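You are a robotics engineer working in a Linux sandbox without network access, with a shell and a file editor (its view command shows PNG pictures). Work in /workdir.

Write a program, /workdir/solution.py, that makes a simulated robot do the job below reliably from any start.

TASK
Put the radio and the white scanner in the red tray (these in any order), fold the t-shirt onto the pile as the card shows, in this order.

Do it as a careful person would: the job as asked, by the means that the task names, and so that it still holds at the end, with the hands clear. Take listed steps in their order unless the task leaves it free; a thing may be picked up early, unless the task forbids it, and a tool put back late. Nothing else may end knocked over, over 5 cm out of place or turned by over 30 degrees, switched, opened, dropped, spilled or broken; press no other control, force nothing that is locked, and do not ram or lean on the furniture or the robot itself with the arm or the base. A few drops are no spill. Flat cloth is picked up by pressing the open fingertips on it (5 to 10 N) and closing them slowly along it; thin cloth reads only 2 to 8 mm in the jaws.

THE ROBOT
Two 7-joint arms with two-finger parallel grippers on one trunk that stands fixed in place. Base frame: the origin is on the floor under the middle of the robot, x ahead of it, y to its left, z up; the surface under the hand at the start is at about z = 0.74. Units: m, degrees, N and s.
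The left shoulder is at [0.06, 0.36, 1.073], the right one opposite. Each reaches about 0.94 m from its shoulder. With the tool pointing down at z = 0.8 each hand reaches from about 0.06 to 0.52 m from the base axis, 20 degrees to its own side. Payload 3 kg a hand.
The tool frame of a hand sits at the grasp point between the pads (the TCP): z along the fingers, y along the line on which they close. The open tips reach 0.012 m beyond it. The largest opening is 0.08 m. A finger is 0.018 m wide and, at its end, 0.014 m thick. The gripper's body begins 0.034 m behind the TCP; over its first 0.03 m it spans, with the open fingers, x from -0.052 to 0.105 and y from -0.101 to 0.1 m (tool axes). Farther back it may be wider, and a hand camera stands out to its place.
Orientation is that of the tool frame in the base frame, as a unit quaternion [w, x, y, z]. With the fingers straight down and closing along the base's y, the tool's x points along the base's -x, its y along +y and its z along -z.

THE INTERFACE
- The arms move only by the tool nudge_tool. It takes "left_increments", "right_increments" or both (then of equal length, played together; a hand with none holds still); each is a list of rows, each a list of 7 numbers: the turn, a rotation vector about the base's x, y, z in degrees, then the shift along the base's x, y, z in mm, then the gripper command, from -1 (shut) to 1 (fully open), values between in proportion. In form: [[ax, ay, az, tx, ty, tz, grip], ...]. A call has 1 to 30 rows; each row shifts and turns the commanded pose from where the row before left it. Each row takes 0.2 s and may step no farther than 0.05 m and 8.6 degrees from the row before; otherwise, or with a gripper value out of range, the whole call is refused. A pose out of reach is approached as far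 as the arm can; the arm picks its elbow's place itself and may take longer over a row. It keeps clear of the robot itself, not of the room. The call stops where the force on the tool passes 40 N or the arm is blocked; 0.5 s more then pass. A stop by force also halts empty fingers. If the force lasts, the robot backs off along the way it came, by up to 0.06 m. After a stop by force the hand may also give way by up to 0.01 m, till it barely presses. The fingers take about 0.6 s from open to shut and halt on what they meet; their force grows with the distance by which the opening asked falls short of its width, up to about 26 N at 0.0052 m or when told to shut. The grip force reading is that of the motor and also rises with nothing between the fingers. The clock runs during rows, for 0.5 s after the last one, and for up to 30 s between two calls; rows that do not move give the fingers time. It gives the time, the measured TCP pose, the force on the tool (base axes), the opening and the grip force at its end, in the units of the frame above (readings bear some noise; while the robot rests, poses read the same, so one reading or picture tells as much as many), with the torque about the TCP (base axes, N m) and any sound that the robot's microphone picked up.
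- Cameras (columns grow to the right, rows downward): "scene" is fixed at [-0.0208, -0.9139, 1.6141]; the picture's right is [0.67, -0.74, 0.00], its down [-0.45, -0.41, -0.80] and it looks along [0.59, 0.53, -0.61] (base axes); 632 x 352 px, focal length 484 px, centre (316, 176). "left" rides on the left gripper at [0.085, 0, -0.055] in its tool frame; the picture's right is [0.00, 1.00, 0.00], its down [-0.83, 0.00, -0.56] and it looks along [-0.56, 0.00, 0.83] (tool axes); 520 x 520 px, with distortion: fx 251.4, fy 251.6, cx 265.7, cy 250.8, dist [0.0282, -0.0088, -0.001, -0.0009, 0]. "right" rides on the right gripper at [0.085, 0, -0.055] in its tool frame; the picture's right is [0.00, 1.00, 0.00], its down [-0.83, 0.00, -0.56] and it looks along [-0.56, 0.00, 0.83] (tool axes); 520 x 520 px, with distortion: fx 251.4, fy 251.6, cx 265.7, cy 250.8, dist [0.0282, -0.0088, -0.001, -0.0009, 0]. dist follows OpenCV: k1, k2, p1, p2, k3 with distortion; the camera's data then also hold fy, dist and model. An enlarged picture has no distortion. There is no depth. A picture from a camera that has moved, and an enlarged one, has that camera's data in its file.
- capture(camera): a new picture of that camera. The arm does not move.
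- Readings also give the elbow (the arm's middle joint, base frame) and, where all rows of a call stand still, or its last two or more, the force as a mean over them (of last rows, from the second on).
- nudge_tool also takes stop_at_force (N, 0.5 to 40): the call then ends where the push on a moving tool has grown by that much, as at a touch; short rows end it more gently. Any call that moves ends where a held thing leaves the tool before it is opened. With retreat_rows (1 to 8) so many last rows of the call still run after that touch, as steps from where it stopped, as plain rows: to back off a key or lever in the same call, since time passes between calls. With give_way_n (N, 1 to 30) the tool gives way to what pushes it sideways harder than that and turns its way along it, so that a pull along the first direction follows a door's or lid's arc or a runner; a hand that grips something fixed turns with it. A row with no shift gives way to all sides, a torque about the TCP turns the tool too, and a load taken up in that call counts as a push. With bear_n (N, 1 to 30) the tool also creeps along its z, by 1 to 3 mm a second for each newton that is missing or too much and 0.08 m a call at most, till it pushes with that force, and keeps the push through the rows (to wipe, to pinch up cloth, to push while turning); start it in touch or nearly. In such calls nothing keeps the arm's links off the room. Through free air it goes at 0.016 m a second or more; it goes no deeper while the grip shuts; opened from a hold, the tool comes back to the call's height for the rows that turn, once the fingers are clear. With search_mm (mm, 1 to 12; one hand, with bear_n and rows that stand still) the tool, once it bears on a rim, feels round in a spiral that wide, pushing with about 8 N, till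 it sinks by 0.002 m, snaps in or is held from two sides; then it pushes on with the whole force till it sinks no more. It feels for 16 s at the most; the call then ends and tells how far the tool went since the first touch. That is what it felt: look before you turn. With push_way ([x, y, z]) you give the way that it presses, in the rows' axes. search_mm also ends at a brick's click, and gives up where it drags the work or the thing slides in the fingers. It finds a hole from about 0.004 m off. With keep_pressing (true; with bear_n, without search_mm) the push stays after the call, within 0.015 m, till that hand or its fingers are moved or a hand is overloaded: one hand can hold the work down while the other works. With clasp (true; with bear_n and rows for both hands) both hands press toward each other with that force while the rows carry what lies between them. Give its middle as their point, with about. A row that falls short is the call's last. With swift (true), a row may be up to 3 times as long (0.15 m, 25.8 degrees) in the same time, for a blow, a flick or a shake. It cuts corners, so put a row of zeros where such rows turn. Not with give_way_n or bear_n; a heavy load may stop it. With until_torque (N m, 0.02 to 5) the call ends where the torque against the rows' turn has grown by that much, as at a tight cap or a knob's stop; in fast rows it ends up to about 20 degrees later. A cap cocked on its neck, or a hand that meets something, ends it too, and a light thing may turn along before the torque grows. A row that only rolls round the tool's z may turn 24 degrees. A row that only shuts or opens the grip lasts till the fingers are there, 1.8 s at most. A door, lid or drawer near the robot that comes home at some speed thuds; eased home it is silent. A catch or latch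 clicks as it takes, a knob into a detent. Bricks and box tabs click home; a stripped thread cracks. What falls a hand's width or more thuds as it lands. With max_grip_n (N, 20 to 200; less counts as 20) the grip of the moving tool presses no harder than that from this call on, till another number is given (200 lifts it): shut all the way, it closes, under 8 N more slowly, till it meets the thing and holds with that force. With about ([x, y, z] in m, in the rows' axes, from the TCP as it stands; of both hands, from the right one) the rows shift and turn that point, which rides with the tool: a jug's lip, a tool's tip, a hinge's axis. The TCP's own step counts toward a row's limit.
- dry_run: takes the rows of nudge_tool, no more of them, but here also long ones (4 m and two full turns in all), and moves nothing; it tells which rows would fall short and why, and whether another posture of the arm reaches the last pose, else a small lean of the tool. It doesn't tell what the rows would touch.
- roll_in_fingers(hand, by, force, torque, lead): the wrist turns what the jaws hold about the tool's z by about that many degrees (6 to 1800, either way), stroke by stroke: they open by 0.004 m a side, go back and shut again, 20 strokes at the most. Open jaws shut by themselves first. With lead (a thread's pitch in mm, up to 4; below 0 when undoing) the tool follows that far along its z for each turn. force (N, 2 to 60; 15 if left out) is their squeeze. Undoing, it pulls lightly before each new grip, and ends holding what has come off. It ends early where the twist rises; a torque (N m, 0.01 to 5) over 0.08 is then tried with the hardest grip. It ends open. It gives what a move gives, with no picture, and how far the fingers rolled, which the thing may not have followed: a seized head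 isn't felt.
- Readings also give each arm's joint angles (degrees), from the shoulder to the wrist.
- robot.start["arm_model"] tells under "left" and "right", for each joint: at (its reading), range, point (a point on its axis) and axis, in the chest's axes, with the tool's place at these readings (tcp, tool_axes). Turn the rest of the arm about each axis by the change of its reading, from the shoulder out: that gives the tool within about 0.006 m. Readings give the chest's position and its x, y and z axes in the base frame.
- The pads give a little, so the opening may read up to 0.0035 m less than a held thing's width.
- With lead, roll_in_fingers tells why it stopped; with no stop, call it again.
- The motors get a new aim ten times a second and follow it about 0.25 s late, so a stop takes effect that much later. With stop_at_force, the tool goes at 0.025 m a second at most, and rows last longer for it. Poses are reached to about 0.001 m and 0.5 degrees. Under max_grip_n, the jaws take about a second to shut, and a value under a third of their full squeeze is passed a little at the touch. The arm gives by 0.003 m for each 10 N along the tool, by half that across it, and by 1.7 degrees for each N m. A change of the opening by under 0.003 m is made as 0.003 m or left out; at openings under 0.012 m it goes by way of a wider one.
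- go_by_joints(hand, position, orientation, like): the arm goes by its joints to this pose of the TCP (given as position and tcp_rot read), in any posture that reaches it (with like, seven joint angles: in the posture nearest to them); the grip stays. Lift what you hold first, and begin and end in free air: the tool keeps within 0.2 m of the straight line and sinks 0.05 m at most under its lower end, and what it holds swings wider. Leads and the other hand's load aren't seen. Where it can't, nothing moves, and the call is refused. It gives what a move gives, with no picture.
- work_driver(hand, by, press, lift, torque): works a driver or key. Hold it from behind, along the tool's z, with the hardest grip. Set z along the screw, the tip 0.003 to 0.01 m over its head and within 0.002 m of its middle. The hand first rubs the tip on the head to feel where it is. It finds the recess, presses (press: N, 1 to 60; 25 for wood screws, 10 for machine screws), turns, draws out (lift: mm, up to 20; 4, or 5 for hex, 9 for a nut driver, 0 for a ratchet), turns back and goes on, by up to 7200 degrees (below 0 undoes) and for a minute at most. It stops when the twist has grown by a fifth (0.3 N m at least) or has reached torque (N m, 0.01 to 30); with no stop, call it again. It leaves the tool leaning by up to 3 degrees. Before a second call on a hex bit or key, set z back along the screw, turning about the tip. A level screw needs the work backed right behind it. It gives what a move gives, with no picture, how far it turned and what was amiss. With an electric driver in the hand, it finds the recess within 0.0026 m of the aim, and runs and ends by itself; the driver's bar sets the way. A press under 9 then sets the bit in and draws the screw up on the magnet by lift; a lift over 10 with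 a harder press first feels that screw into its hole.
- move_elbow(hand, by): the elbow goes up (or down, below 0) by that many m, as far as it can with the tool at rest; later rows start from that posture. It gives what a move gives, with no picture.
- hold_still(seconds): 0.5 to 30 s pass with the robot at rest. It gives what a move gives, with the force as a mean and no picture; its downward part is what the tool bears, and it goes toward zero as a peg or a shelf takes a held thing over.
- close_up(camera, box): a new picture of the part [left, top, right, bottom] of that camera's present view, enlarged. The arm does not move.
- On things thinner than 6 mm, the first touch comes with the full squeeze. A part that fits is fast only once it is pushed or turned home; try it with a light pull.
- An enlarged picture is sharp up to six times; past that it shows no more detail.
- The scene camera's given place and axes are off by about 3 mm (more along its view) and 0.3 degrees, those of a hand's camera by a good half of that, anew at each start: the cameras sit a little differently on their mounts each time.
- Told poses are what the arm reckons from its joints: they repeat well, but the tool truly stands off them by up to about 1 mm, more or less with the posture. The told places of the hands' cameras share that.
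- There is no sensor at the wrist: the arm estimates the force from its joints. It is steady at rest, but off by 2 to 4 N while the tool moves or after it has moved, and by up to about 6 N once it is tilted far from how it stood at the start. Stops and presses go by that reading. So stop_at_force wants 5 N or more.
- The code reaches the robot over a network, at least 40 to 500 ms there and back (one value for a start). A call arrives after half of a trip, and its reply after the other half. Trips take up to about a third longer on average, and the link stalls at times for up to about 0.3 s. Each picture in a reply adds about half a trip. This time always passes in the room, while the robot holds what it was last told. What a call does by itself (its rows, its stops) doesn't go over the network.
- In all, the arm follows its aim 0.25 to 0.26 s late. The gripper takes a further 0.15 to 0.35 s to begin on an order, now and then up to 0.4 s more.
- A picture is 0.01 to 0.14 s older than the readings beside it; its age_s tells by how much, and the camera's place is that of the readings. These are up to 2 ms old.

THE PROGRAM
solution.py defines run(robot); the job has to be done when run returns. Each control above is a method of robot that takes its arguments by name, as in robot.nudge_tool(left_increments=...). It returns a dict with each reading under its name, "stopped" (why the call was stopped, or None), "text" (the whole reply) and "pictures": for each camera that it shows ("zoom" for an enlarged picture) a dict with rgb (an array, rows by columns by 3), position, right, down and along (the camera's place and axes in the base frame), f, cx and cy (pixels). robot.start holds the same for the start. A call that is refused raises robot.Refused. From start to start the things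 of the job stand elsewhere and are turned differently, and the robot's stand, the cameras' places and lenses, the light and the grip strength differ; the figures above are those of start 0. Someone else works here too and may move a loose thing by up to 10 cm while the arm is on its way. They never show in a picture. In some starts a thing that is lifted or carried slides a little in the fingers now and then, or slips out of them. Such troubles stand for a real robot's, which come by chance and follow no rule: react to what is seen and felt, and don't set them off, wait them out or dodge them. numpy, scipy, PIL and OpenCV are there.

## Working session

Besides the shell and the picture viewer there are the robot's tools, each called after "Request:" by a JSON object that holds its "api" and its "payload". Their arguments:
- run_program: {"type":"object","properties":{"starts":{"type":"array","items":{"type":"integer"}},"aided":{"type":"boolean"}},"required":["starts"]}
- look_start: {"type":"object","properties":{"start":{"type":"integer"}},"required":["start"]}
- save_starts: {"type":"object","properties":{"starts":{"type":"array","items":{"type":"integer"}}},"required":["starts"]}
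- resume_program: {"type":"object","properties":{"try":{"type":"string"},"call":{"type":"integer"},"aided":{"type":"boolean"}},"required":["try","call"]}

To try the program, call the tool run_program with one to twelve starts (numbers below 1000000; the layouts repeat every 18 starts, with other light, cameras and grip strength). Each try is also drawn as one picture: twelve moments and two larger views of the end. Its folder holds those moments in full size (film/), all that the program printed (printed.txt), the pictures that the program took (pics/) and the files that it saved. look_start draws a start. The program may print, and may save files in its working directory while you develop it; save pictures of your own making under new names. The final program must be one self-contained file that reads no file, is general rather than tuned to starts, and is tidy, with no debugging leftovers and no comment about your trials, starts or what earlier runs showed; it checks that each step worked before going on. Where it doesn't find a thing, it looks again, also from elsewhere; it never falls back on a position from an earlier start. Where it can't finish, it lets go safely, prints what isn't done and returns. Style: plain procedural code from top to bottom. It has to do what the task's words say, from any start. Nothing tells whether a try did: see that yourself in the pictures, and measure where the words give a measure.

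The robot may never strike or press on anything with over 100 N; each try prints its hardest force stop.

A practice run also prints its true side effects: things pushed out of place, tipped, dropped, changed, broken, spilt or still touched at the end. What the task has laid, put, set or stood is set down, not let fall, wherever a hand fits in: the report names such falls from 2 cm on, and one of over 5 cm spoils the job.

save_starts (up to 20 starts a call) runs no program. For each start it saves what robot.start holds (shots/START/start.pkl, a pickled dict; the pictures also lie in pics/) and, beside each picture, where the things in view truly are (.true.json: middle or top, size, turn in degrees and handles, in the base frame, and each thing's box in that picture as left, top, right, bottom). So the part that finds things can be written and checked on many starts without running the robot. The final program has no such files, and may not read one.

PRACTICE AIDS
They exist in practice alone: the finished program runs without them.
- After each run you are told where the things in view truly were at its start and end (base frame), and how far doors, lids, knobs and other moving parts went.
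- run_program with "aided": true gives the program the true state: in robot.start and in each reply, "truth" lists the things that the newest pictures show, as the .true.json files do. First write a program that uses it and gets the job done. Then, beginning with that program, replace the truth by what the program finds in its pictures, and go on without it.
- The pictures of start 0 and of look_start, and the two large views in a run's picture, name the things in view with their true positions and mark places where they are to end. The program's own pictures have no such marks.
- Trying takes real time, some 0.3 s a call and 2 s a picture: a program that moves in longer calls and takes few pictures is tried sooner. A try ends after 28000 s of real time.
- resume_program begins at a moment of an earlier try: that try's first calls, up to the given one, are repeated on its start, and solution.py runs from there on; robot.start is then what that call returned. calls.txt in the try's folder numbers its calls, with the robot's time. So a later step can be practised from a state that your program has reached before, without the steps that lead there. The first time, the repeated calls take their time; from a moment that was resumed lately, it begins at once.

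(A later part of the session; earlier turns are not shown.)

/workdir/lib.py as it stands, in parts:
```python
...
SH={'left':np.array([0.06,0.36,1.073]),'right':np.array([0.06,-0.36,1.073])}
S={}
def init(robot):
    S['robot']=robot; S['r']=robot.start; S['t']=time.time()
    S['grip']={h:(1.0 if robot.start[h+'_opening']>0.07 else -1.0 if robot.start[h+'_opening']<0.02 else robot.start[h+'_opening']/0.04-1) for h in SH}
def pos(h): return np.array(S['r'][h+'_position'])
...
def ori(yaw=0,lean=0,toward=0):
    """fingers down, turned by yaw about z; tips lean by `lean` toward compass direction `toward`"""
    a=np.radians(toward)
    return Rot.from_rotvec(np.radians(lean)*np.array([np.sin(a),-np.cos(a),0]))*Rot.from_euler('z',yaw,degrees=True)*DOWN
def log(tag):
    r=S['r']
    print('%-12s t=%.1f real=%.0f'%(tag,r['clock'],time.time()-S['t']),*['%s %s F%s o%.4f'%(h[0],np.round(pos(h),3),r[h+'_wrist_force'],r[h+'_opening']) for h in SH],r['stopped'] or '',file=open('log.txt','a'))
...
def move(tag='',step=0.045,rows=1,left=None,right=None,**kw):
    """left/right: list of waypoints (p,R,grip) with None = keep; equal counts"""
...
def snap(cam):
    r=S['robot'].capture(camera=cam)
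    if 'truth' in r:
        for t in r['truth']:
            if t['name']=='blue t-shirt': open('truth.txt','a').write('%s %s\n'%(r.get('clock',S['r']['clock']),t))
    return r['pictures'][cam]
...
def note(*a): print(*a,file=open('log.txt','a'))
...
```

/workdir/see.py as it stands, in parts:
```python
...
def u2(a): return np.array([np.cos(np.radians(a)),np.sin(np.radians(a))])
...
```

```bash
cd /workdir; cat > exp.py <<'E'
import os, re
def P(xy,z): return [xy[0],xy[1],z]
def probe(h,d):
    d=np.array(d,float); d=d/np.linalg.norm(d)*8
    t=S['robot'].dry_run(**{h+'_increments':[[0,0,0,*map(float,d),S['grip'][h]]]*14})['text']
    m=re.search(r'rows? (\d+)[^:]*: ([^;]*)',t)
    return '%s:%s'%(int(m.group(1))*8,m.group(2)[-22:]) if m else 'free'
def margins(tag):
    l,r=pos('left'),pos('right')
    note('##',tag,'L>R',probe('left',r-l),'| R>L',probe('right',l-r),'| Lout',probe('left',(l-SH['left'])*[1,1,0]),'| Rout',probe('right',(r-SH['right'])*[1,1,0]),'\n     ',S['r']['left_joint angles'],S['r']['right_joint angles'])
def run(robot):
    init(robot)
    k=(int(os.getcwd().split('start')[-1])//18)%12
    dz=0.115
    dy=[0,0,-0.15,0][k]
    pL=np.array([0.685,0.24+dy]); pR=np.array([0.48,0.24+dy]); e=np.array([0,1.])
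    move('over',left=[([0.55,0.35,1.0],ori(-90),-1),(P(pL,0.76+dz),ori(-180))],right=[([0.5,-0.1,1.0],ori(0),-1),(P(pR-[0,0.25],0.92),)])
    RL=ori(-180,30,-90); RR=ori(0,10,90)
    move('lean',left=[(P(pL,0.785+dz),RL)],right=[(P(pR,0.76+dz),RR)])
    margins('hem pinch')
    note(robot.dry_run(left_increments=[[0,0,0,-20,0,0,-1]]*10)['text'])
    RR=ori(0,30,90)
    move('drag',left=[(P(pL+e*0.15,1.03),)],right=[(P(pR+e*0.15,1.03),RR)])
    margins('drag')
    yl=[-0.17,-0.17,-0.22,-0.17][k]
    move('back',left=[([pL[0],yl+0.2,0.97],)],right=[([pR[0],yl+0.2,0.97],)])
    for (a,b),(c,d) in (((25,-55),(35,80)),((25,-80),(35,60)),((20,-40),(35,90)),((30,-40),(40,60))):
        move('land',left=[([pL[0],yl,0.78+dz],ori(-180,a,b))],right=[([pR[0],yl,0.78+dz],ori(0,c,d))])
        margins('land %s'%[a,b,c,d])
    move('clear',left=[(None,),([0.6,0.2,1.0],ori(-90)),([0.45,0.3,1.0],ori(0))],right=[([0.45,-0.3,1.0],),([0.5,-0.2,1.0],ori(0)),([0.65,-0.2,1.0],ori(90))])
    yf=yl+0.315; yr=[180,180,180,90][k]
    pL=np.array([0.465,yf]); pR=np.array([0.695,yf])
    move('corners',left=(P(pL,0.775+dz),ori(0,25,-60)),right=([0.68,yf-0.2,0.95],ori(yr,10,0)))
    for (a,b),(c,d) in (((25,-60),(10,0)),((30,-90),(10,0)),((35,-45),(20,0)),((30,-75),(15,60))):
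        move('corners',left=(P(pL,0.775+dz),ori(0,a,b)),right=(P(pR,0.76+dz),ori(yr,c,d)))
        margins('corner %s'%[a,b,c,d])
    m=(pL+pR)/2; half=0.115
    Wl=[];Wr=[]
    def at(m,z,turn,ll,lr):
        u=u2(turn)*half
        move('at',left=(P(m-u,z),ori(turn,*ll)),right=(P(m+u,z),ori(yr+turn,*lr)))
        margins('at %s %s %s'%(np.round(m,2),z,turn))
    at(m-e*0.03,0.9,0,(30,-75),(20,50)); at(m-e*0.1,1.03,-10,(30,-75),(20,50)); m1=m-e*0.22; at(m1,1.16,-30,(30,-70),(20,50))
    yp=yl-0.03-0.02-0.14-[0,0.04,0,0][k]; hang=np.array([0.69,yp])
    at((m1+hang)/2,1.16,-60,(42,-55),(20,50)); at(hang,1.14,-90,(55,-45),(15,60))
    at([0.59,yp],1.05,-90,(40,-50),(15,70)); at([0.45,yp],0.94,-90,(25,-70),(15,90)); at([0.33,yp],0.80+0.08,-90,(20,-90),(15,90))
    at([0.30,yp],0.9,-90,(20,-90),(15,90))
E
cat lib.py see.py exp.py > solution.py
```

```text
(no output)
```

Request:
{"api": "run_program", "payload": {"starts": [0,18,36,54], "aided": true}}

```text
start 0: the program ran to its end; ended at 87 s after 100 calls; force stops 0; side effects: none; picture: runs/013_start0/film.png
truly, at the start (base frame, m): radio middle [0.536, 0.11, 0.753], turned 100.0 degrees; red tray top [0.52, 0.37, 0.744], turned -90.0 degrees; white scanner middle [0.646, 0.198, 0.751], turned 91.0 degrees; blue t-shirt middle [0.598, -0.207, 0.762], its own corners (two of the hem, then the upper outer ends) [[0.565, -0.283, 0.743], [0.381, -0.166, 0.742], [0.73, 0.066, 0.748], [0.513, -0.348, 0.741]], the middle of its top edge [0.802, -0.24, 0.742], 37% lying open; red tray middle [0.52, 0.37, 0.755], turned -90.0 degrees
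truly, at the end (base frame, m): radio middle [0.536, 0.11, 0.753], turned 100.0 degrees; red tray top [0.52, 0.37, 0.744], turned -90.0 degrees; white scanner middle [0.646, 0.198, 0.751], turned 91.0 degrees; blue t-shirt middle [0.598, -0.207, 0.762], its own corners (two of the hem, then the upper outer ends) [[0.565, -0.283, 0.743], [0.381, -0.166, 0.742], [0.73, 0.066, 0.748], [0.513, -0.348, 0.741]], the middle of its top edge [0.802, -0.24, 0.742], 37% lying open; folded blue t-shirt middle [0.5, -0.624, 0.769], turned -90.0 degrees; folded blue t-shirt middle [0.517, -0.62, 0.749], turned -93.0 degrees

start 18: the program ran to its end; ended at 70 s after 100 calls; force stops 0; side effects: none; picture: runs/013_start18/film.png
truly, at the start (base frame, m): radio middle [0.536, 0.11, 0.753], turned 100.0 degrees; red tray top [0.52, 0.37, 0.744], turned -90.0 degrees; white scanner middle [0.646, 0.198, 0.751], turned 91.0 degrees; blue t-shirt middle [0.598, -0.207, 0.762], its own corners (two of the hem, then the upper outer ends) [[0.565, -0.283, 0.743], [0.381, -0.166, 0.742], [0.73, 0.066, 0.748], [0.513, -0.348, 0.741]], the middle of its top edge [0.802, -0.24, 0.742], 37% lying open; red tray middle [0.52, 0.37, 0.755], turned -90.0 degrees
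truly, at the end (base frame, m): radio middle [0.536, 0.11, 0.753], turned 100.0 degrees; red tray top [0.52, 0.37, 0.744], turned -90.0 degrees; white scanner middle [0.646, 0.198, 0.751], turned 91.0 degrees; blue t-shirt middle [0.598, -0.207, 0.762], its own corners (two of the hem, then the upper outer ends) [[0.565, -0.283, 0.743], [0.381, -0.166, 0.742], [0.73, 0.066, 0.748], [0.513, -0.348, 0.741]], the middle of its top edge [0.802, -0.24, 0.742], 37% lying open; folded blue t-shirt middle [0.5, -0.624, 0.769], turned -90.0 degrees; folded blue t-shirt middle [0.517, -0.62, 0.749], turned -93.0 degrees

start 36: the program ran to its end; ended at 71 s after 100 calls; force stops 0; side effects: none; picture: runs/013_start36/film.png
truly, at the start (base frame, m): radio middle [0.536, 0.11, 0.753], turned 100.0 degrees; red tray top [0.52, 0.37, 0.744], turned -90.0 degrees; white scanner middle [0.646, 0.198, 0.751], turned 91.0 degrees; blue t-shirt middle [0.598, -0.207, 0.762], its own corners (two of the hem, then the upper outer ends) [[0.565, -0.283, 0.743], [0.381, -0.166, 0.742], [0.73, 0.066, 0.748], [0.513, -0.348, 0.741]], the middle of its top edge [0.802, -0.24, 0.742], 37% lying open; red tray middle [0.52, 0.37, 0.755], turned -90.0 degrees
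truly, at the end (base frame, m): radio middle [0.536, 0.11, 0.753], turned 100.0 degrees; red tray top [0.52, 0.37, 0.744], turned -90.0 degrees; white scanner middle [0.646, 0.198, 0.751], turned 91.0 degrees; blue t-shirt middle [0.598, -0.207, 0.762], its own corners (two of the hem, then the upper outer ends) [[0.565, -0.283, 0.743], [0.381, -0.166, 0.742], [0.73, 0.066, 0.748], [0.513, -0.348, 0.741]], the middle of its top edge [0.802, -0.24, 0.742], 37% lying open; folded blue t-shirt middle [0.5, -0.624, 0.769], turned -90.0 degrees; folded blue t-shirt middle [0.517, -0.62, 0.749], turned -93.0 degrees

start 54: the program ran to its end; ended at 61 s after 100 calls; force stops 0; side effects: none; picture: runs/013_start54/film.png
truly, at the start (base frame, m): radio middle [0.536, 0.109, 0.753], turned 100.0 degrees; red tray top [0.52, 0.37, 0.744], turned -90.0 degrees; white scanner middle [0.646, 0.198, 0.751], turned 91.0 degrees; blue t-shirt middle [0.598, -0.207, 0.762], its own corners (two of the hem, then the upper outer ends) [[0.565, -0.284, 0.743], [0.381, -0.167, 0.742], [0.73, 0.066, 0.748], [0.513, -0.348, 0.741]], the middle of its top edge [0.802, -0.241, 0.742], 37% lying open; red tray middle [0.52, 0.37, 0.755], turned -90.0 degrees
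truly, at the end (base frame, m): radio middle [0.536, 0.109, 0.753], turned 100.0 degrees; red tray top [0.52, 0.37, 0.744], turned -90.0 degrees; white scanner middle [0.646, 0.198, 0.751], turned 91.0 degrees; blue t-shirt middle [0.598, -0.207, 0.762], its own corners (two of the hem, then the upper outer ends) [[0.565, -0.284, 0.743], [0.381, -0.167, 0.742], [0.73, 0.066, 0.748], [0.513, -0.348, 0.741]], the middle of its top edge [0.802, -0.241, 0.742], 37% lying open; folded blue t-shirt middle [0.499, -0.624, 0.769], turned -90.0 degrees; folded blue t-shirt middle [0.516, -0.621, 0.749], turned -93.0 degrees
```

```bash
cd /workdir; grep -vE "^(over|lean|drag|back|land|clear|corners|at) " runs/013_start0/log.txt | cut -c1-260; for k in 18 36 54; do echo == $k; grep -E "^(##|   SH)" runs/013_start$k/log.txt | cut -c1-200 | ( [ $k = 18 ] && tail -6 || ( [ $k = 54 ] && tail -13 || cat ) ); done
```

```text
## hem pinch L>R free | R>L 72:uld meet the other arm | Lout free | Rout 80:uld meet the other arm 
      [-17.0, 29.8, 24.0, 109.4, 27.5, 44.0, -196.3] [42.5, 42.5, 14.0, 89.0, -5.5, 41.6, 56.1]
left hand would fall short: row 7, 8, 9, 10 (row 7: the arm would meet the other arm; short by 0.011 m and 0.0 degrees; no clear posture reaches the last pose from here; it does with the tool turned by [-21.0, -18.0, 11.0] degrees about the base axes)
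## drag L>R free | R>L 48:the arm is stretched | Lout free | Rout 32:the arm is stretched 
      [-28.9, 19.8, 20.6, 101.5, 25.3, 67.1, -200.6] [47.4, 53.3, 20.2, 54.7, 0.3, 48.1, 55.9]
## land [25, -55, 35, 80] L>R free | R>L 8:uld meet the other arm | Lout 72:the arm is stretched | Rout 8:uld meet the other arm 
      [31.5, 51.2, 10.9, 76.0, -1.4, 29.6, -142.2] [-11.8, 2.8, 32.7, 148.0, 70.9, 29.8, -42.9]
## land [25, -80, 35, 60] L>R free | R>L 104:uld meet the other arm | Lout 56:the arm is stretched | Rout 96:uld meet the other arm 
      [26.9, 54.3, 16.7, 69.7, 6.1, 39.0, -149.4] [-9.0, 2.3, 35.6, 148.8, 93.8, 17.4, -63.3]
## land [20, -40, 35, 90] L>R 112:uld meet the other arm | R>L 8:uld meet the other arm | Lout 56:the arm is stretched | Rout 8:uld meet the other arm 
      [21.0, 56.7, 28.8, 69.5, -33.8, 41.1, -123.7] [-12.5, 3.8, 31.0, 146.3, 62.4, 35.2, -35.4]
## land [30, -40, 40, 60] L>R free | R>L 24:uld meet the other arm | Lout 88:the arm is stretched | Rout 16:uld meet the other arm 
      [20.6, 53.3, 25.1, 78.5, -39.5, 25.0, -116.7] [-9.8, 2.2, 34.5, 148.8, 102.0, 21.2, -72.3]
## corner [25, -60, 10, 0] L>R 56:uld meet the other arm | R>L 72:uld meet the other arm | Lout 56:uld meet the other arm | Rout 32:the arm is stretched 
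      [14.0, 2.6, 19.1, 150.8, 66.8, 10.8, -31.5] [16.1, 70.6, 50.0, 52.9, -58.1, 67.8, -121.0]
## corner [30, -90, 10, 0] L>R 32:uld meet the other arm | R>L 40:uld meet the other arm | Lout 32:uld meet the other arm | Rout 32:the arm is stretched 
      [9.5, 3.3, 15.0, 147.5, 60.9, 30.5, -29.7] [16.3, 70.8, 49.9, 52.5, -57.9, 68.3, -121.2]
## corner [35, -45, 20, 0] L>R 48:uld meet the other arm | R>L 64:uld meet the other arm | Lout 48:uld meet the other arm | Rout 56:the arm is stretched 
      [15.4, 4.9, 18.7, 144.1, 124.9, 5.8, -90.4] [13.4, 65.1, 46.4, 65.1, -65.4, 57.9, -112.3]
## corner [30, -75, 15, 60] L>R 80:uld meet the other arm | R>L free | Lout 56:uld meet the other arm | Rout 48:the arm is stretched 
      [9.8, 2.6, 18.5, 149.3, 72.1, 21.7, -38.4] [7.1, 70.2, 54.8, 63.0, -54.2, 56.2, -122.4]
## at [0.58 0.12] 0.9 0 L>R 80:uld meet the other arm | R>L free | Lout 56:uld meet the other arm | Rout 88:the arm is stretched 
      [11.7, 2.5, 20.2, 147.7, 71.0, 20.6, -34.3] [-1.9, 64.4, 56.6, 77.2, -59.8, 47.3, -117.0]
## at [0.58 0.04] 1.03 -10 L>R free | R>L free | Lout 88:uld meet the other arm | Rout free 
      [11.7, -12.5, 21.8, 144.1, 47.3, 33.1, -13.3] [-20.2, 49.7, 67.5, 89.7, -49.2, 53.2, -114.8]
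## at [ 0.58 -0.08] 1.16 -30 L>R free | R>L free | Lout free | Rout free 
      [12.2, -13.3, 25.4, 126.9, 31.6, 42.8, -11.0] [-51.4, 36.5, 86.3, 99.4, -33.7, 60.7, -109.5]
## at [ 0.64 -0.22] 1.16 -60 L>R free | R>L free | Lout free | Rout free 
      [14.9, 9.4, 28.9, 110.6, 12.6, 20.7, -28.6] [-73.3, 35.1, 89.6, 102.4, -25.7, 62.1, -99.6]
## at [ 0.69 -0.36] 1.14 -90 L>R 88:the arm is stretched | R>L free | Lout 64:the arm is stretched | Rout free 
      [32.2, 41.6, 15.3, 71.4, -20.4, 14.0, -34.3] [-76.6, 34.6, 79.2, 94.4, -21.7, 71.3, -86.5]
## at [ 0.59 -0.36] 1.05 -90 L>R free | R>L free | Lout free | Rout free 
      [34.8, 33.3, 15.7, 91.0, -19.8, 17.1, -27.9] [-102.8, 32.9, 94.3, 122.6, -21.3, 58.6, -87.5]
## at [ 0.45 -0.36] 0.94 -90 L>R free | R>L free | Lout free | Rout free 
      [34.3, 31.8, 23.6, 106.1, -13.4, 20.3, -26.3] [-124.9, 37.1, 100.9, 148.2, -29.6, 50.1, -88.4]
## at [ 0.33 -0.36] 0.88 -90 L>R free | R>L 80: meet the robot's body | Lout free | Rout free 
      [38.4, 31.8, 26.7, 115.4, -10.9, 18.6, -20.7] [-149.8, 41.6, 103.9, 168.1, -43.3, 43.8, -90.9]
## at [ 0.3  -0.36] 0.9 -90 L>R free | R>L 32: meet the robot's body | Lout free | Rout free 
      [39.9, 27.7, 27.6, 118.5, -10.3, 18.8, -17.8] [-160.1, 51.9, 109.6, 171.4, -46.2, 54.0, -91.0]
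== 18
## at [ 0.64 -0.24] 1.16 -60 L>R free | R>L free | Lout free | Rout free 
## at [ 0.69 -0.4 ] 1.14 -90 L>R 48:(1 is at the shoulder) | R>L free | Lout 32:the arm is stretched | Rout 96:(1 is at the shoulder) 
## at [ 0.59 -0.4 ] 1.05 -90 L>R 104:the arm is stretched | R>L free | Lout 88:the arm is stretched | Rout free 
## at [ 0.45 -0.4 ] 0.94 -90 L>R free | R>L free | Lout free | Rout free 
## at [ 0.33 -0.4 ] 0.88 -90 L>R 48:uld meet the other arm | R>L 64:uld meet the other arm | Lout free | Rout free 
## at [ 0.3 -0.4] 0.9 -90 L>R 24:uld meet the other arm | R>L 8:uld meet the other arm | Lout 32:uld meet the other arm | Rout free 
== 36
## hem pinch L>R free | R>L 64:uld meet the other arm | Lout free | Rout 48:uld meet the other arm 
## drag L>R free | R>L free | Lout free | Rout 104:uld meet the other arm 
## land [25, -55, 35, 80] L>R free | R>L 16:uld meet the other arm | Lout 40:the arm is stretched | Rout 16:uld meet the other arm 
## land [25, -80, 35, 60] L>R free | R>L 88:uld meet the other arm | Lout 24:the arm is stretched | Rout 56:uld meet the other arm 
## land [20, -40, 35, 90] L>R 104:uld meet the other arm | R>L 8:uld meet the other arm | Lout 16:uld meet the other arm | Rout 8:uld meet the other arm 
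## land [30, -40, 40, 60] L>R free | R>L 24:uld meet the other arm | Lout 48:the arm is stretched | Rout 16:uld meet the other arm 
## corner [25, -60, 10, 0] L>R 64:uld meet the other arm | R>L 96:uld meet the other arm | Lout 64:uld meet the other arm | Rout 56:the arm is stretched 
## corner [30, -90, 10, 0] L>R 32:uld meet the other arm | R>L 56:uld meet the other arm | Lout 32:uld meet the other arm | Rout 64:the arm is stretched 
## corner [35, -45, 20, 0] L>R 48:uld meet the other arm | R>L 64:uld meet the other arm | Lout 56:uld meet the other arm | Rout 88:the arm is stretched 
## corner [30, -75, 15, 60] L>R 72:uld meet the other arm | R>L free | Lout 56:uld meet the other arm | Rout 80:the arm is stretched 
## at [0.58 0.06] 0.9 0 L>R 64:uld meet the other arm | R>L free | Lout 48:uld meet the other arm | Rout 112:the arm is stretched 
## at [ 0.58 -0.01] 1.03 -10 L>R 104:uld meet the other arm | R>L free | Lout 72:uld meet the other arm | Rout free 
## at [ 0.58 -0.12] 1.16 -30 L>R free | R>L free | Lout free | Rout free 
## at [ 0.64 -0.27] 1.16 -60 L>R free | R>L free | Lout free | Rout free 
## at [ 0.69 -0.41] 1.14 -90 L>R 40:the arm is stretched | R>L free | Lout 32:the arm is stretched | Rout free 
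## at [ 0.59 -0.41] 1.05 -90 L>R 96:the arm is stretched | R>L free | Lout 80:the arm is stretched | Rout free 
## at [ 0.45 -0.41] 0.94 -90 L>R free | R>L free | Lout free | Rout free 
## at [ 0.33 -0.41] 0.88 -90 L>R free | R>L free | Lout free | Rout free 
## at [ 0.3  -0.41] 0.9 -90 L>R free | R>L 80: meet the robot's body | Lout free | Rout free 
== 54
## corner [25, -60, 10, 0] L>R 64:uld meet the other arm | R>L 88:uld meet the other arm | Lout 56:uld meet the other arm | Rout 32:the arm is stretched 
## corner [30, -90, 10, 0] L>R 32:uld meet the other arm | R>L 48:uld meet the other arm | Lout 32:uld meet the other arm | Rout 32:the arm is stretched 
## corner [35, -45, 20, 0] L>R 48:uld meet the other arm | R>L 64:uld meet the other arm | Lout 48:uld meet the other arm | Rout 56:the arm is stretched 
## corner [30, -75, 15, 60] L>R 72:uld meet the other arm | R>L free | Lout 56:uld meet the other arm | Rout 48:the arm is stretched 
## at [0.58 0.12] 0.9 0 L>R 72:uld meet the other arm | R>L free | Lout 56:uld meet the other arm | Rout 80:the arm is stretched 
## at [0.58 0.04] 1.03 -10 L>R free | R>L free | Lout 80:uld meet the other arm | Rout free 
## at [ 0.58 -0.08] 1.16 -30 L>R free | R>L free | Lout free | Rout free 
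## at [ 0.64 -0.22] 1.16 -60 L>R free | R>L free | Lout free | Rout free 
## at [ 0.69 -0.36] 1.14 -90 L>R 88:the arm is stretched | R>L free | Lout 64:the arm is stretched | Rout free 
## at [ 0.59 -0.36] 1.05 -90 L>R free | R>L free | Lout 112:the arm is stretched | Rout free 
## at [ 0.45 -0.36] 0.94 -90 L>R free | R>L free | Lout free | Rout free 
## at [ 0.33 -0.36] 0.88 -90 L>R free | R>L 80: meet the robot's body | Lout free | Rout free 
## at [ 0.3  -0.36] 0.9 -90 L>R free | R>L 32: meet the robot's body | Lout free | Rout free 
```

```bash
cd /workdir
grep -A1 "^## at" runs/013_start54/log.txt | grep -v "^##\|^--" | tail -9;  grep -A1 "^## at" runs/013_start18/log.txt | grep -v "^##\|^--" | tail -6
python - <<'E'
s=open('exp.py').read()
i=s.index('def run(robot)')
s=s[:i]+'''def run(robot):
    init(robot)
    k=(int(os.getcwd().split('start')[-1])//18)%12
    dz=0.115; e=np.array([0,1.])
    yf=0.14; yr=[0,0,180,180][k]; yp=[-0.36,-0.41,-0.36,-0.41][k]; x0=[0,-0.05,0,-0.05][k]
    pL=np.array([0.46,yf]); pR=np.array([0.70,yf])
    move('corners',left=(P(pL,0.775+dz),ori(0,25,-60)),right=([0.68,yf-0.25,0.95],ori(yr/2)))
    move('corners',right=([0.68,yf-0.2,0.95],ori(yr,10,0)))
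    for (a,b),(c,d) in (((25,-60),(10,0)),((35,-70),(15,0)),((35,-55),(15,0)),((30,-70),(15,0))):
        move('corners',left=(P(pL,0.775+dz),ori(0,a,b)),right=(P(pR,0.76+dz),ori(yr,c,d)))
        margins('corner %s'%[a,b,c,d])
    m=(pL+pR)/2; half=0.12
    def at(m,z,turn,ll,lr):
        u=u2(turn)*half
        move('at',left=(P(m-u,z),ori(turn,*ll)),right=(P(m+u,z),ori(yr+turn,*lr)))
        margins('at %s %s %s'%(np.round(m,2),z,turn)); note('     ',S['r']['right_elbow'])
    at(m-e*0.03,0.9,0,(30,-75),(20,60)); at(m-e*0.1,1.03,-10,(30,-75),(20,60)); m1=m-e*0.22; at(m1,1.16,-30,(30,-70),(20,60))
    hang=np.array([0.69+x0,yp])
    at((m1+hang)/2,1.16,-60,(42,-55),(20,60)); at(hang,1.14,-90,(55,-45),(15,60))
    if k>=2:
        S['r']=robot.move_elbow(hand='right',by=0.2); margins('elbow'); note('     ',S['r']['right_elbow'])
    at([0.59+x0,yp],1.05,-90,(40,-55),(15,90)); at([0.45+x0,yp],0.94,-90,(25,-75),(15,90)); at([0.33+x0,yp],0.80+0.08,-90,(20,-90),(15,90))
    at([0.31+x0,yp],0.9,-90,(20,-90),(15,90))
'''
open('exp.py','w').write(s)
E
cat lib.py see.py exp.py > solution.py
```

```text
      [11.0, 2.7, 21.0, 147.6, 70.2, 20.6, -33.4] [0.8, 61.2, 51.3, 77.2, -52.8, 45.2, -30.0]
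      [11.1, -12.9, 22.5, 144.3, 47.7, 32.9, -13.6] [-17.4, 45.3, 61.9, 90.4, -42.5, 50.0, -27.1]
      [11.4, -12.9, 26.1, 126.4, 31.7, 43.4, -10.9] [-50.8, 29.3, 81.7, 100.4, -24.8, 57.3, -24.9]
      [14.1, 9.1, 29.6, 111.2, 12.3, 19.9, -28.3] [-73.0, 27.9, 85.6, 102.9, -16.8, 59.7, -15.5]
      [31.9, 41.5, 15.6, 72.0, -20.9, 12.9, -33.8] [-73.5, 28.1, 72.6, 94.8, -14.2, 69.8, -0.4]
      [34.2, 34.0, 16.5, 90.1, -19.7, 18.0, -28.4] [-103.9, 21.1, 92.3, 122.8, -7.3, 56.0, -7.9]
      [33.8, 31.6, 24.1, 106.2, -13.5, 20.7, -26.4] [-130.0, 28.0, 106.4, 149.4, -18.3, 46.4, -6.9]
      [38.4, 31.8, 26.8, 115.4, -11.5, 18.4, -20.4] [-153.4, 35.4, 110.0, 169.0, -33.8, 39.7, -7.2]
      [39.8, 27.7, 27.7, 118.3, -10.8, 19.1, -17.6] [-162.8, 47.2, 113.7, 171.9, -40.6, 50.7, -5.0]
      [-90.1, -16.3, 130.4, 105.4, 43.3, 27.1, -46.5] [-113.2, -18.7, 102.8, 101.2, 38.3, 67.7, -140.6]
      [-112.6, -54.8, 141.4, 55.7, 49.9, 24.9, -67.1] [-142.7, -31.6, 107.9, 88.8, 45.4, 83.9, -128.5]
      [-100.4, -45.7, 141.4, 78.6, 46.6, 27.3, -65.0] [-120.3, -21.9, 93.0, 117.7, 40.0, 68.8, -135.0]
      [-90.0, -42.1, 142.8, 93.6, 50.1, 34.0, -62.6] [-102.5, -23.6, 76.3, 143.7, 43.0, 59.3, -147.5]
      [-80.2, -40.5, 143.7, 102.9, 55.1, 34.3, -60.3] [-94.0, -27.8, 66.6, 162.8, 51.5, 51.7, -162.8]
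      [-80.6, -34.8, 147.7, 106.8, 48.5, 31.6, -54.7] [-88.8, -36.0, 57.8, 166.2, 50.5, 59.3, -165.5]
```

Request:
{"api": "run_program", "payload": {"starts": [0,18,36,54], "aided": true}}

```text
start 0: the program ran to its end; ended at 51 s after 67 calls; force stops 0; side effects: none; picture: runs/014_start0/film.png
truly, at the start (base frame, m): radio middle [0.536, 0.11, 0.753], turned 100.0 degrees; red tray top [0.52, 0.37, 0.744], turned -90.0 degrees; white scanner middle [0.646, 0.198, 0.751], turned 91.0 degrees; blue t-shirt middle [0.598, -0.207, 0.762], its own corners (two of the hem, then the upper outer ends) [[0.565, -0.283, 0.743], [0.381, -0.166, 0.742], [0.73, 0.066, 0.748], [0.513, -0.348, 0.741]], the middle of its top edge [0.802, -0.24, 0.742], 37% lying open; red tray middle [0.52, 0.37, 0.755], turned -90.0 degrees
truly, at the end (base frame, m): radio middle [0.536, 0.11, 0.753], turned 100.0 degrees; red tray top [0.52, 0.37, 0.744], turned -90.0 degrees; white scanner middle [0.646, 0.198, 0.751], turned 91.0 degrees; blue t-shirt middle [0.598, -0.207, 0.762], its own corners (two of the hem, then the upper outer ends) [[0.565, -0.283, 0.743], [0.381, -0.166, 0.742], [0.73, 0.066, 0.748], [0.513, -0.348, 0.741]], the middle of its top edge [0.802, -0.24, 0.742], 37% lying open; folded blue t-shirt middle [0.5, -0.624, 0.769], turned -90.0 degrees; folded blue t-shirt middle [0.517, -0.62, 0.749], turned -93.0 degrees

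start 18: the program ran to its end; ended at 33 s after 67 calls; force stops 0; side effects: none; picture: runs/014_start18/film.png
truly, at the start (base frame, m): radio middle [0.536, 0.11, 0.753], turned 100.0 degrees; red tray top [0.52, 0.37, 0.744], turned -90.0 degrees; white scanner middle [0.646, 0.198, 0.751], turned 91.0 degrees; blue t-shirt middle [0.598, -0.207, 0.762], its own corners (two of the hem, then the upper outer ends) [[0.565, -0.283, 0.743], [0.381, -0.166, 0.742], [0.73, 0.066, 0.748], [0.513, -0.348, 0.741]], the middle of its top edge [0.802, -0.24, 0.742], 37% lying open; red tray middle [0.52, 0.37, 0.755], turned -90.0 degrees
truly, at the end (base frame, m): radio middle [0.536, 0.11, 0.753], turned 100.0 degrees; red tray top [0.52, 0.37, 0.744], turned -90.0 degrees; white scanner middle [0.646, 0.198, 0.751], turned 91.0 degrees; blue t-shirt middle [0.598, -0.207, 0.762], its own corners (two of the hem, then the upper outer ends) [[0.565, -0.283, 0.743], [0.381, -0.166, 0.742], [0.73, 0.066, 0.748], [0.513, -0.348, 0.741]], the middle of its top edge [0.802, -0.24, 0.742], 37% lying open; folded blue t-shirt middle [0.5, -0.624, 0.769], turned -90.0 degrees; folded blue t-shirt middle [0.517, -0.62, 0.749], turned -93.0 degrees

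start 36: the program ran to its end; ended at 41 s after 72 calls; force stops 0; side effects: none; picture: runs/014_start36/film.png
truly, at the start (base frame, m): radio middle [0.536, 0.11, 0.753], turned 100.0 degrees; red tray top [0.52, 0.37, 0.744], turned -90.0 degrees; white scanner middle [0.646, 0.198, 0.751], turned 91.0 degrees; blue t-shirt middle [0.598, -0.207, 0.762], its own corners (two of the hem, then the upper outer ends) [[0.565, -0.283, 0.743], [0.381, -0.166, 0.742], [0.73, 0.066, 0.748], [0.513, -0.348, 0.741]], the middle of its top edge [0.802, -0.24, 0.742], 37% lying open; red tray middle [0.52, 0.37, 0.755], turned -90.0 degrees
truly, at the end (base frame, m): radio middle [0.536, 0.11, 0.753], turned 100.0 degrees; red tray top [0.52, 0.37, 0.744], turned -90.0 degrees; white scanner middle [0.646, 0.198, 0.751], turned 91.0 degrees; blue t-shirt middle [0.598, -0.207, 0.762], its own corners (two of the hem, then the upper outer ends) [[0.565, -0.283, 0.743], [0.381, -0.166, 0.742], [0.73, 0.066, 0.748], [0.513, -0.348, 0.741]], the middle of its top edge [0.802, -0.24, 0.742], 37% lying open; folded blue t-shirt middle [0.5, -0.624, 0.769], turned -90.0 degrees; folded blue t-shirt middle [0.517, -0.62, 0.749], turned -93.0 degrees

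start 54: the program ran to its end; ended at 35 s after 72 calls; force stops 0; side effects: none; picture: runs/014_start54/film.png
truly, at the start (base frame, m): radio middle [0.536, 0.109, 0.753], turned 100.0 degrees; red tray top [0.52, 0.37, 0.744], turned -90.0 degrees; white scanner middle [0.646, 0.198, 0.751], turned 91.0 degrees; blue t-shirt middle [0.598, -0.207, 0.762], its own corners (two of the hem, then the upper outer ends) [[0.565, -0.284, 0.743], [0.381, -0.167, 0.742], [0.73, 0.066, 0.748], [0.513, -0.348, 0.741]], the middle of its top edge [0.802, -0.241, 0.742], 37% lying open; red tray middle [0.52, 0.37, 0.755], turned -90.0 degrees
truly, at the end (base frame, m): radio middle [0.536, 0.109, 0.753], turned 100.0 degrees; red tray top [0.52, 0.37, 0.744], turned -90.0 degrees; white scanner middle [0.646, 0.198, 0.751], turned 91.0 degrees; blue t-shirt middle [0.598, -0.207, 0.762], its own corners (two of the hem, then the upper outer ends) [[0.565, -0.284, 0.743], [0.381, -0.167, 0.742], [0.73, 0.066, 0.748], [0.513, -0.348, 0.741]], the middle of its top edge [0.802, -0.241, 0.742], 37% lying open; folded blue t-shirt middle [0.499, -0.624, 0.769], turned -90.0 degrees; folded blue t-shirt middle [0.516, -0.621, 0.749], turned -93.0 degrees
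```

```bash
cd /workdir; for k in 0 18 36 54; do echo == $k; grep -vE "^(over|lean|drag|back|land|clear|corners|at) " runs/014_start$k/log.txt | sed -E 's/uld meet the other arm/ARM/g; s/the arm is stretched/STR/g; s/^ +\[[^]]*\] \[/ [/' | tr '\n' ' ' | sed 's/##/\n/g; s/  */ /g' | cut -c1-220; echo; done
```

```text
== 0

 corner [25, -60, 10, 0] L>R 56:ARM | R>L 96:ARM | Lout 40:ARM | Rout 32:STR [37.9, 60.0, 2.3, 55.7, -9.9, 56.7, 43.5] 
 corner [35, -70, 15, 0] L>R 32:ARM | R>L 96:ARM | Lout 32:ARM | Rout 40:STR [39.4, 57.1, 0.2, 62.4, -12.5, 49.5, 46.4] 
 corner [35, -55, 15, 0] L>R 48:ARM | R>L 96:ARM | Lout 48:ARM | Rout 40:STR [39.5, 57.0, 0.1, 62.5, -12.4, 49.6, 46.9] 
 corner [30, -70, 15, 0] L>R 24:ARM | R>L 64:ARM | Lout 24:ARM | Rout 40:STR [39.8, 56.9, -0.2, 62.5, -12.8, 49.7, 47.2] 
 at [0.58 0.11] 0.9 0 L>R 56:ARM | R>L free | Lout 64:ARM | Rout 80:STR [25.5, 47.8, 12.8, 79.1, -0.4, 35.7, 32.8] [0.3121, -0.22, 1.226] 
 at [0.58 0.04] 1.03 -10 L>R 88:ARM | R>L free | Lout 104:ARM | Rout free [17.9, 28.5, 13.5, 91.0, 5.9, 44.3, 35.4] [0.265, -0.2741, 1.3122] 
 at [ 0.58 -0.08] 1.16 -30 L>R free | R>L free | Lout free | Rout free [8.0, 9.4, 8.9, 98.3, 14.4, 58.3, 40.5] [0.1891, -0.3291, 1.3709] 
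 at [ 0.64 -0.22] 1.16 -60 L>R free | R>L free | Lout free | Rout free [-1.2, 7.5, 0.1, 99.3, 19.2, 64.7, 51.7] [0.183, -0.363, 1.3759] 
 at [ 0.69 -0.36] 1.14 -90 L>R 88:STR | R>L free | Lout 64:STR | Rout free [-7.7, 12.2, -7.9, 94.1, 17.0, 70.7, 69.4] [0.2038, -0.3909, 1.364] 
 at [ 0.59 -0.36] 1.05 -90 L>R free | R>L free | Lout free | Rout free [-8.4, 2.8, -8.8, 118.0, 16.5, 64.5, 65.1] [0.1541, -0.387, 1.385] 
 at [ 0.45 -0.36] 0.94 -90 L>R free | R>L free | Lout free | Rout free [-10.5, -8.7, -11.0, 149.2, 17.2, 46.5, 56.1] [0.089, -0.381, 1.3979] 
 at [ 0.33 -0.36] 0.88 -90 L>R free | R>L free | Lout free | Rout free [-14.8, -17.0, -14.8, 169.5, 15.0, 35.3, 48.4] [0.0388, -0.3758, 1.3989] 
 at [ 0.31 -0.36] 0.9 -90 L>R free | R>L 64: meet the robot's body | Lout free | Rout free [-19.3, -25.7, -14.2, 172.4, 9.8, 41.0, 50.5] [-0.0079, -0.358, 1.392] 

== 18

 corner [25, -60, 10, 0] L>R 56:ARM | R>L 96:ARM | Lout 48:ARM | Rout 32:STR [35.8, 60.5, 6.1, 54.9, -13.6, 57.5, 44.6] 
 corner [35, -70, 15, 0] L>R 32:ARM | R>L 88:ARM | Lout 32:ARM | Rout 40:STR [37.0, 57.0, 4.1, 62.5, -16.2, 49.7, 48.2] 
 corner [35, -55, 15, 0] L>R 32:ARM | R>L 112:ARM | Lout 24:ARM | Rout 40:STR [37.2, 57.0, 3.8, 62.6, -16.5, 49.6, 48.4] 
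 corner [30, -70, 15, 0] L>R 24:ARM | R>L 64:ARM | Lout 32:ARM | Rout 40:STR [37.4, 57.2, 3.7, 61.9, -16.5, 50.4, 48.4] 
 at [0.58 0.11] 0.9 0 L>R 56:ARM | R>L free | Lout 64:ARM | Rout 80:STR [23.2, 48.3, 16.1, 79.0, -4.8, 36.2, 35.5] [0.3161, -0.2261, 1.224] 
 at [0.58 0.04] 1.03 -10 L>R 88:ARM | R>L free | Lout 104:ARM | Rout free [14.3, 29.0, 17.7, 91.0, 2.8, 44.0, 36.9] [0.269, -0.281, 1.3111] 
 at [ 0.58 -0.08] 1.16 -30 L>R free | R>L free | Lout free | Rout free [3.5, 9.6, 13.7, 98.1, 13.5, 58.3, 41.4] [0.1901, -0.3321, 1.3712] 
 at [ 0.61 -0.24] 1.16 -60 L>R free | R>L free | Lout free | Rout free [-7.0, 3.0, 3.4, 104.8, 19.2, 64.3, 49.1] [0.158, -0.367, 1.3839] 
 at [ 0.64 -0.41] 1.14 -90 L>R 80:STR | R>L free | Lout 64:STR | Rout free [-15.0, 6.1, -5.7, 101.9, 16.6, 70.3, 64.0] [0.169, -0.398, 1.3778] 
 at [ 0.54 -0.41] 1.05 -90 L>R free | R>L free | Lout 112:STR | Rout free [-16.4, -1.8, -7.5, 123.3, 14.8, 65.4, 59.1] [0.126, -0.3911, 1.391] 
 at [ 0.4 -0.41] 0.94 -90 L>R free | R>L free | Lout free | Rout free [-19.9, -12.6, -11.4, 153.1, 14.3, 47.8, 48.8] [0.064, -0.3791, 1.3988] 
 at [ 0.28 -0.41] 0.88 -90 L>R free | R>L 80:ARM | Lout free | Rout free [-29.0, -19.5, -14.8, 171.1, 9.9, 38.5, 39.2] [0.023, -0.3638, 1.3981] 
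 at [ 0.26 -0.41] 0.9 -90 L>R free | R>L 48:ARM | Lout free | Rout free [-33.3, -27.0, -14.8, 172.9, 5.3, 44.3, 40.0] [-0.0121, -0.3379, 1.3911] 

== 36

 corner [25, -60, 10, 0] L>R 56:ARM | R>L 96:ARM | Lout 56:ARM | Rout 32:STR [26.4, 62.6, 24.0, 54.6, -31.5, 60.4, -128.4] 
 corner [35, -70, 15, 0] L>R 40:ARM | R>L 104:ARM | Lout 40:ARM | Rout 40:STR [26.5, 59.3, 22.0, 61.3, -35.0, 53.6, -124.3] 
 corner [35, -55, 15, 0] L>R 56:ARM | R>L free | Lout 48:ARM | Rout 40:STR [26.4, 59.4, 22.1, 61.3, -35.0, 53.6, -124.8] 
 corner [30, -70, 15, 0] L>R 32:ARM | R>L 64:ARM | Lout 32:ARM | Rout 40:STR [26.5, 59.4, 22.1, 61.3, -35.0, 53.6, -124.8] 
 at [0.58 0.11] 0.9 0 L>R 72:ARM | R>L free | Lout 64:ARM | Rout 80:STR [10.7, 53.0, 33.3, 78.0, -25.9, 38.7, -133.4] [0.3398, -0.2611, 1.2081] 
 at [0.58 0.04] 1.03 -10 L>R 104:ARM | R>L free | Lout 88:ARM | Rout free [-3.7, 34.6, 40.5, 90.6, -15.9, 44.9, -132.6] [0.294, -0.322, 1.2971] 
 at [ 0.58 -0.08] 1.16 -30 L>R free | R>L free | Lout free | Rout free [-24.2, 12.7, 44.6, 98.2, 4.8, 57.7, -133.2] [0.1991, -0.3591, 1.3679] 
 at [ 0.64 -0.22] 1.16 -60 L>R free | R>L free | Lout free | Rout free [-34.3, 8.8, 35.4, 99.9, 14.0, 63.3, -125.1] [0.1821, -0.385, 1.3749] 
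 at [ 0.69 -0.36] 1.14 -90 L>R 88:STR | R>L free | Lout 64:STR | Rout free [-37.9, 13.2, 26.0, 94.5, 9.1, 69.4, -105.6] [0.1959, -0.4198, 1.3641] 
 elbow L>R 88:STR | R>L free | Lout 64:STR | Rout free [-37.9, 13.2, 26.0, 94.4, 9.1, 69.4, -105.7] [0.1959, -0.4198, 1.3641] 
 at [ 0.59 -0.36] 1.05 -90 L>R free | R>L free | Lout free | Rout free [-40.8, 3.1, 24.2, 117.9, 14.2, 64.3, -113.5] [0.1521, -0.395, 1.3841] 
 at [ 0.45 -0.36] 0.94 -90 L>R free | R>L free | Lout free | Rout free [-41.2, -9.0, 20.0, 148.9, 23.2, 47.5, -128.7] [0.0989, -0.3571, 1.397] 
 at [ 0.33 -0.36] 0.88 -90 L>R free | R>L free | Lout free | Rout free [-43.1, -17.2, 17.2, 168.7, 30.4, 39.0, -142.3] [0.0629, -0.33, 1.3979] 
 at [ 0.31 -0.36] 0.9 -90 L>R free | R>L 112:ARM | Lout free | Rout free [-45.3, -25.5, 17.2, 171.4, 29.6, 44.8, -143.6] [0.0322, -0.297, 1.3918] 

== 54

 corner [25, -60, 10, 0] L>R 56:ARM | R>L 96:ARM | Lout 56:ARM | Rout 32:STR [26.7, 62.2, 23.2, 54.9, -30.5, 59.8, -129.0] 
 corner [35, -70, 15, 0] L>R 40:ARM | R>L 96:ARM | Lout 40:ARM | Rout 40:STR [27.3, 59.2, 20.8, 61.1, -34.1, 53.5, -124.4] 
 corner [35, -55, 15, 0] L>R 48:ARM | R>L 112:ARM | Lout 40:ARM | Rout 40:STR [27.1, 59.2, 21.0, 61.2, -34.1, 53.5, -125.0] 
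 corner [30, -70, 15, 0] L>R 32:ARM | R>L 64:ARM | Lout 32:ARM | Rout 40:STR [27.1, 59.2, 21.0, 61.2, -34.1, 53.4, -125.0] 
 at [0.58 0.11] 0.9 0 L>R 72:ARM | R>L free | Lout 64:ARM | Rout 80:STR [11.1, 52.5, 32.5, 78.8, -25.0, 37.4, -134.0] [0.3389, -0.26, 1.2099] 
 at [0.58 0.04] 1.03 -10 L>R 104:ARM | R>L free | Lout 88:ARM | Rout free [-3.0, 34.5, 39.6, 90.1, -14.7, 45.6, -133.1] [0.2939, -0.32, 1.2979] 
 at [ 0.58 -0.08] 1.16 -30 L>R free | R>L free | Lout free | Rout free [-23.1, 12.4, 43.3, 98.5, 5.6, 57.3, -134.1] [0.1989, -0.3579, 1.369] 
 at [ 0.61 -0.24] 1.16 -60 L>R free | R>L free | Lout free | Rout free [-35.2, 3.7, 32.5, 104.8, 17.3, 64.0, -129.2] [0.1589, -0.3761, 1.3841] 
 at [ 0.64 -0.41] 1.14 -90 L>R 80:STR | R>L free | Lout 64:STR | Rout free [-41.6, 6.5, 22.0, 102.0, 13.2, 69.6, -114.2] [0.1638, -0.4109, 1.3781] 
 elbow L>R 80:STR | R>L free | Lout 64:STR | Rout free [-41.6, 6.5, 22.1, 102.0, 13.1, 69.6, -114.2] [0.1638, -0.4109, 1.3781] 
 at [ 0.54 -0.41] 1.05 -90 L>R free | R>L free | Lout 112:STR | Rout free [-43.3, -2.0, 19.1, 123.3, 16.0, 65.6, -121.9] [0.1269, -0.3859, 1.3908] 
 at [ 0.4 -0.41] 0.94 -90 L>R free | R>L free | Lout free | Rout free [-47.4, -12.7, 16.7, 152.5, 21.8, 49.7, -136.8] [0.0829, -0.3501, 1.399] 
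 at [ 0.28 -0.41] 0.88 -90 L>R free | R>L 80:ARM | Lout free | Rout free [-49.1, -19.1, 8.8, 170.5, 22.2, 40.5, -149.3] [0.0519, -0.3321, 1.3981] 
 at [ 0.26 -0.41] 0.9 -90 L>R 104:ARM | R>L 48:ARM | Lout free | Rout free [-52.8, -26.1, 9.2, 172.2, 20.0, 46.6, -150.6] [0.0299, -0.2988, 1.3931] 
```

```bash
cd /workdir
cat > exp.py <<'E'
import json
def home(h,p,R):
    q=R.as_quat()
    S['r']=S['robot'].go_by_joints(hand=h,position=list(map(float,p)),orientation=[float(q[3]),*map(float,q[:3])],like=[0,0,0,100,0,60,0]); log('home'); note(S['r'][h+'_joint angles'])
def run(robot):
    init(robot)
    json.dump(robot.start['truth'],open('truth0.json','w'))
    home('left',[0.52,0.22,1.28],ori(0,15,180)); snap('left')
    home('left',[0.45,0.45,1.15],ori(0))
    home('right',[0.6,-0.2,1.28],ori(0,15,180)); snap('right')
    home('right',[0.6,-0.62,1.25],ori(0,15,180)); snap('right')
E
cat lib.py see.py exp.py > solution.py
```

```text
(no output)
```

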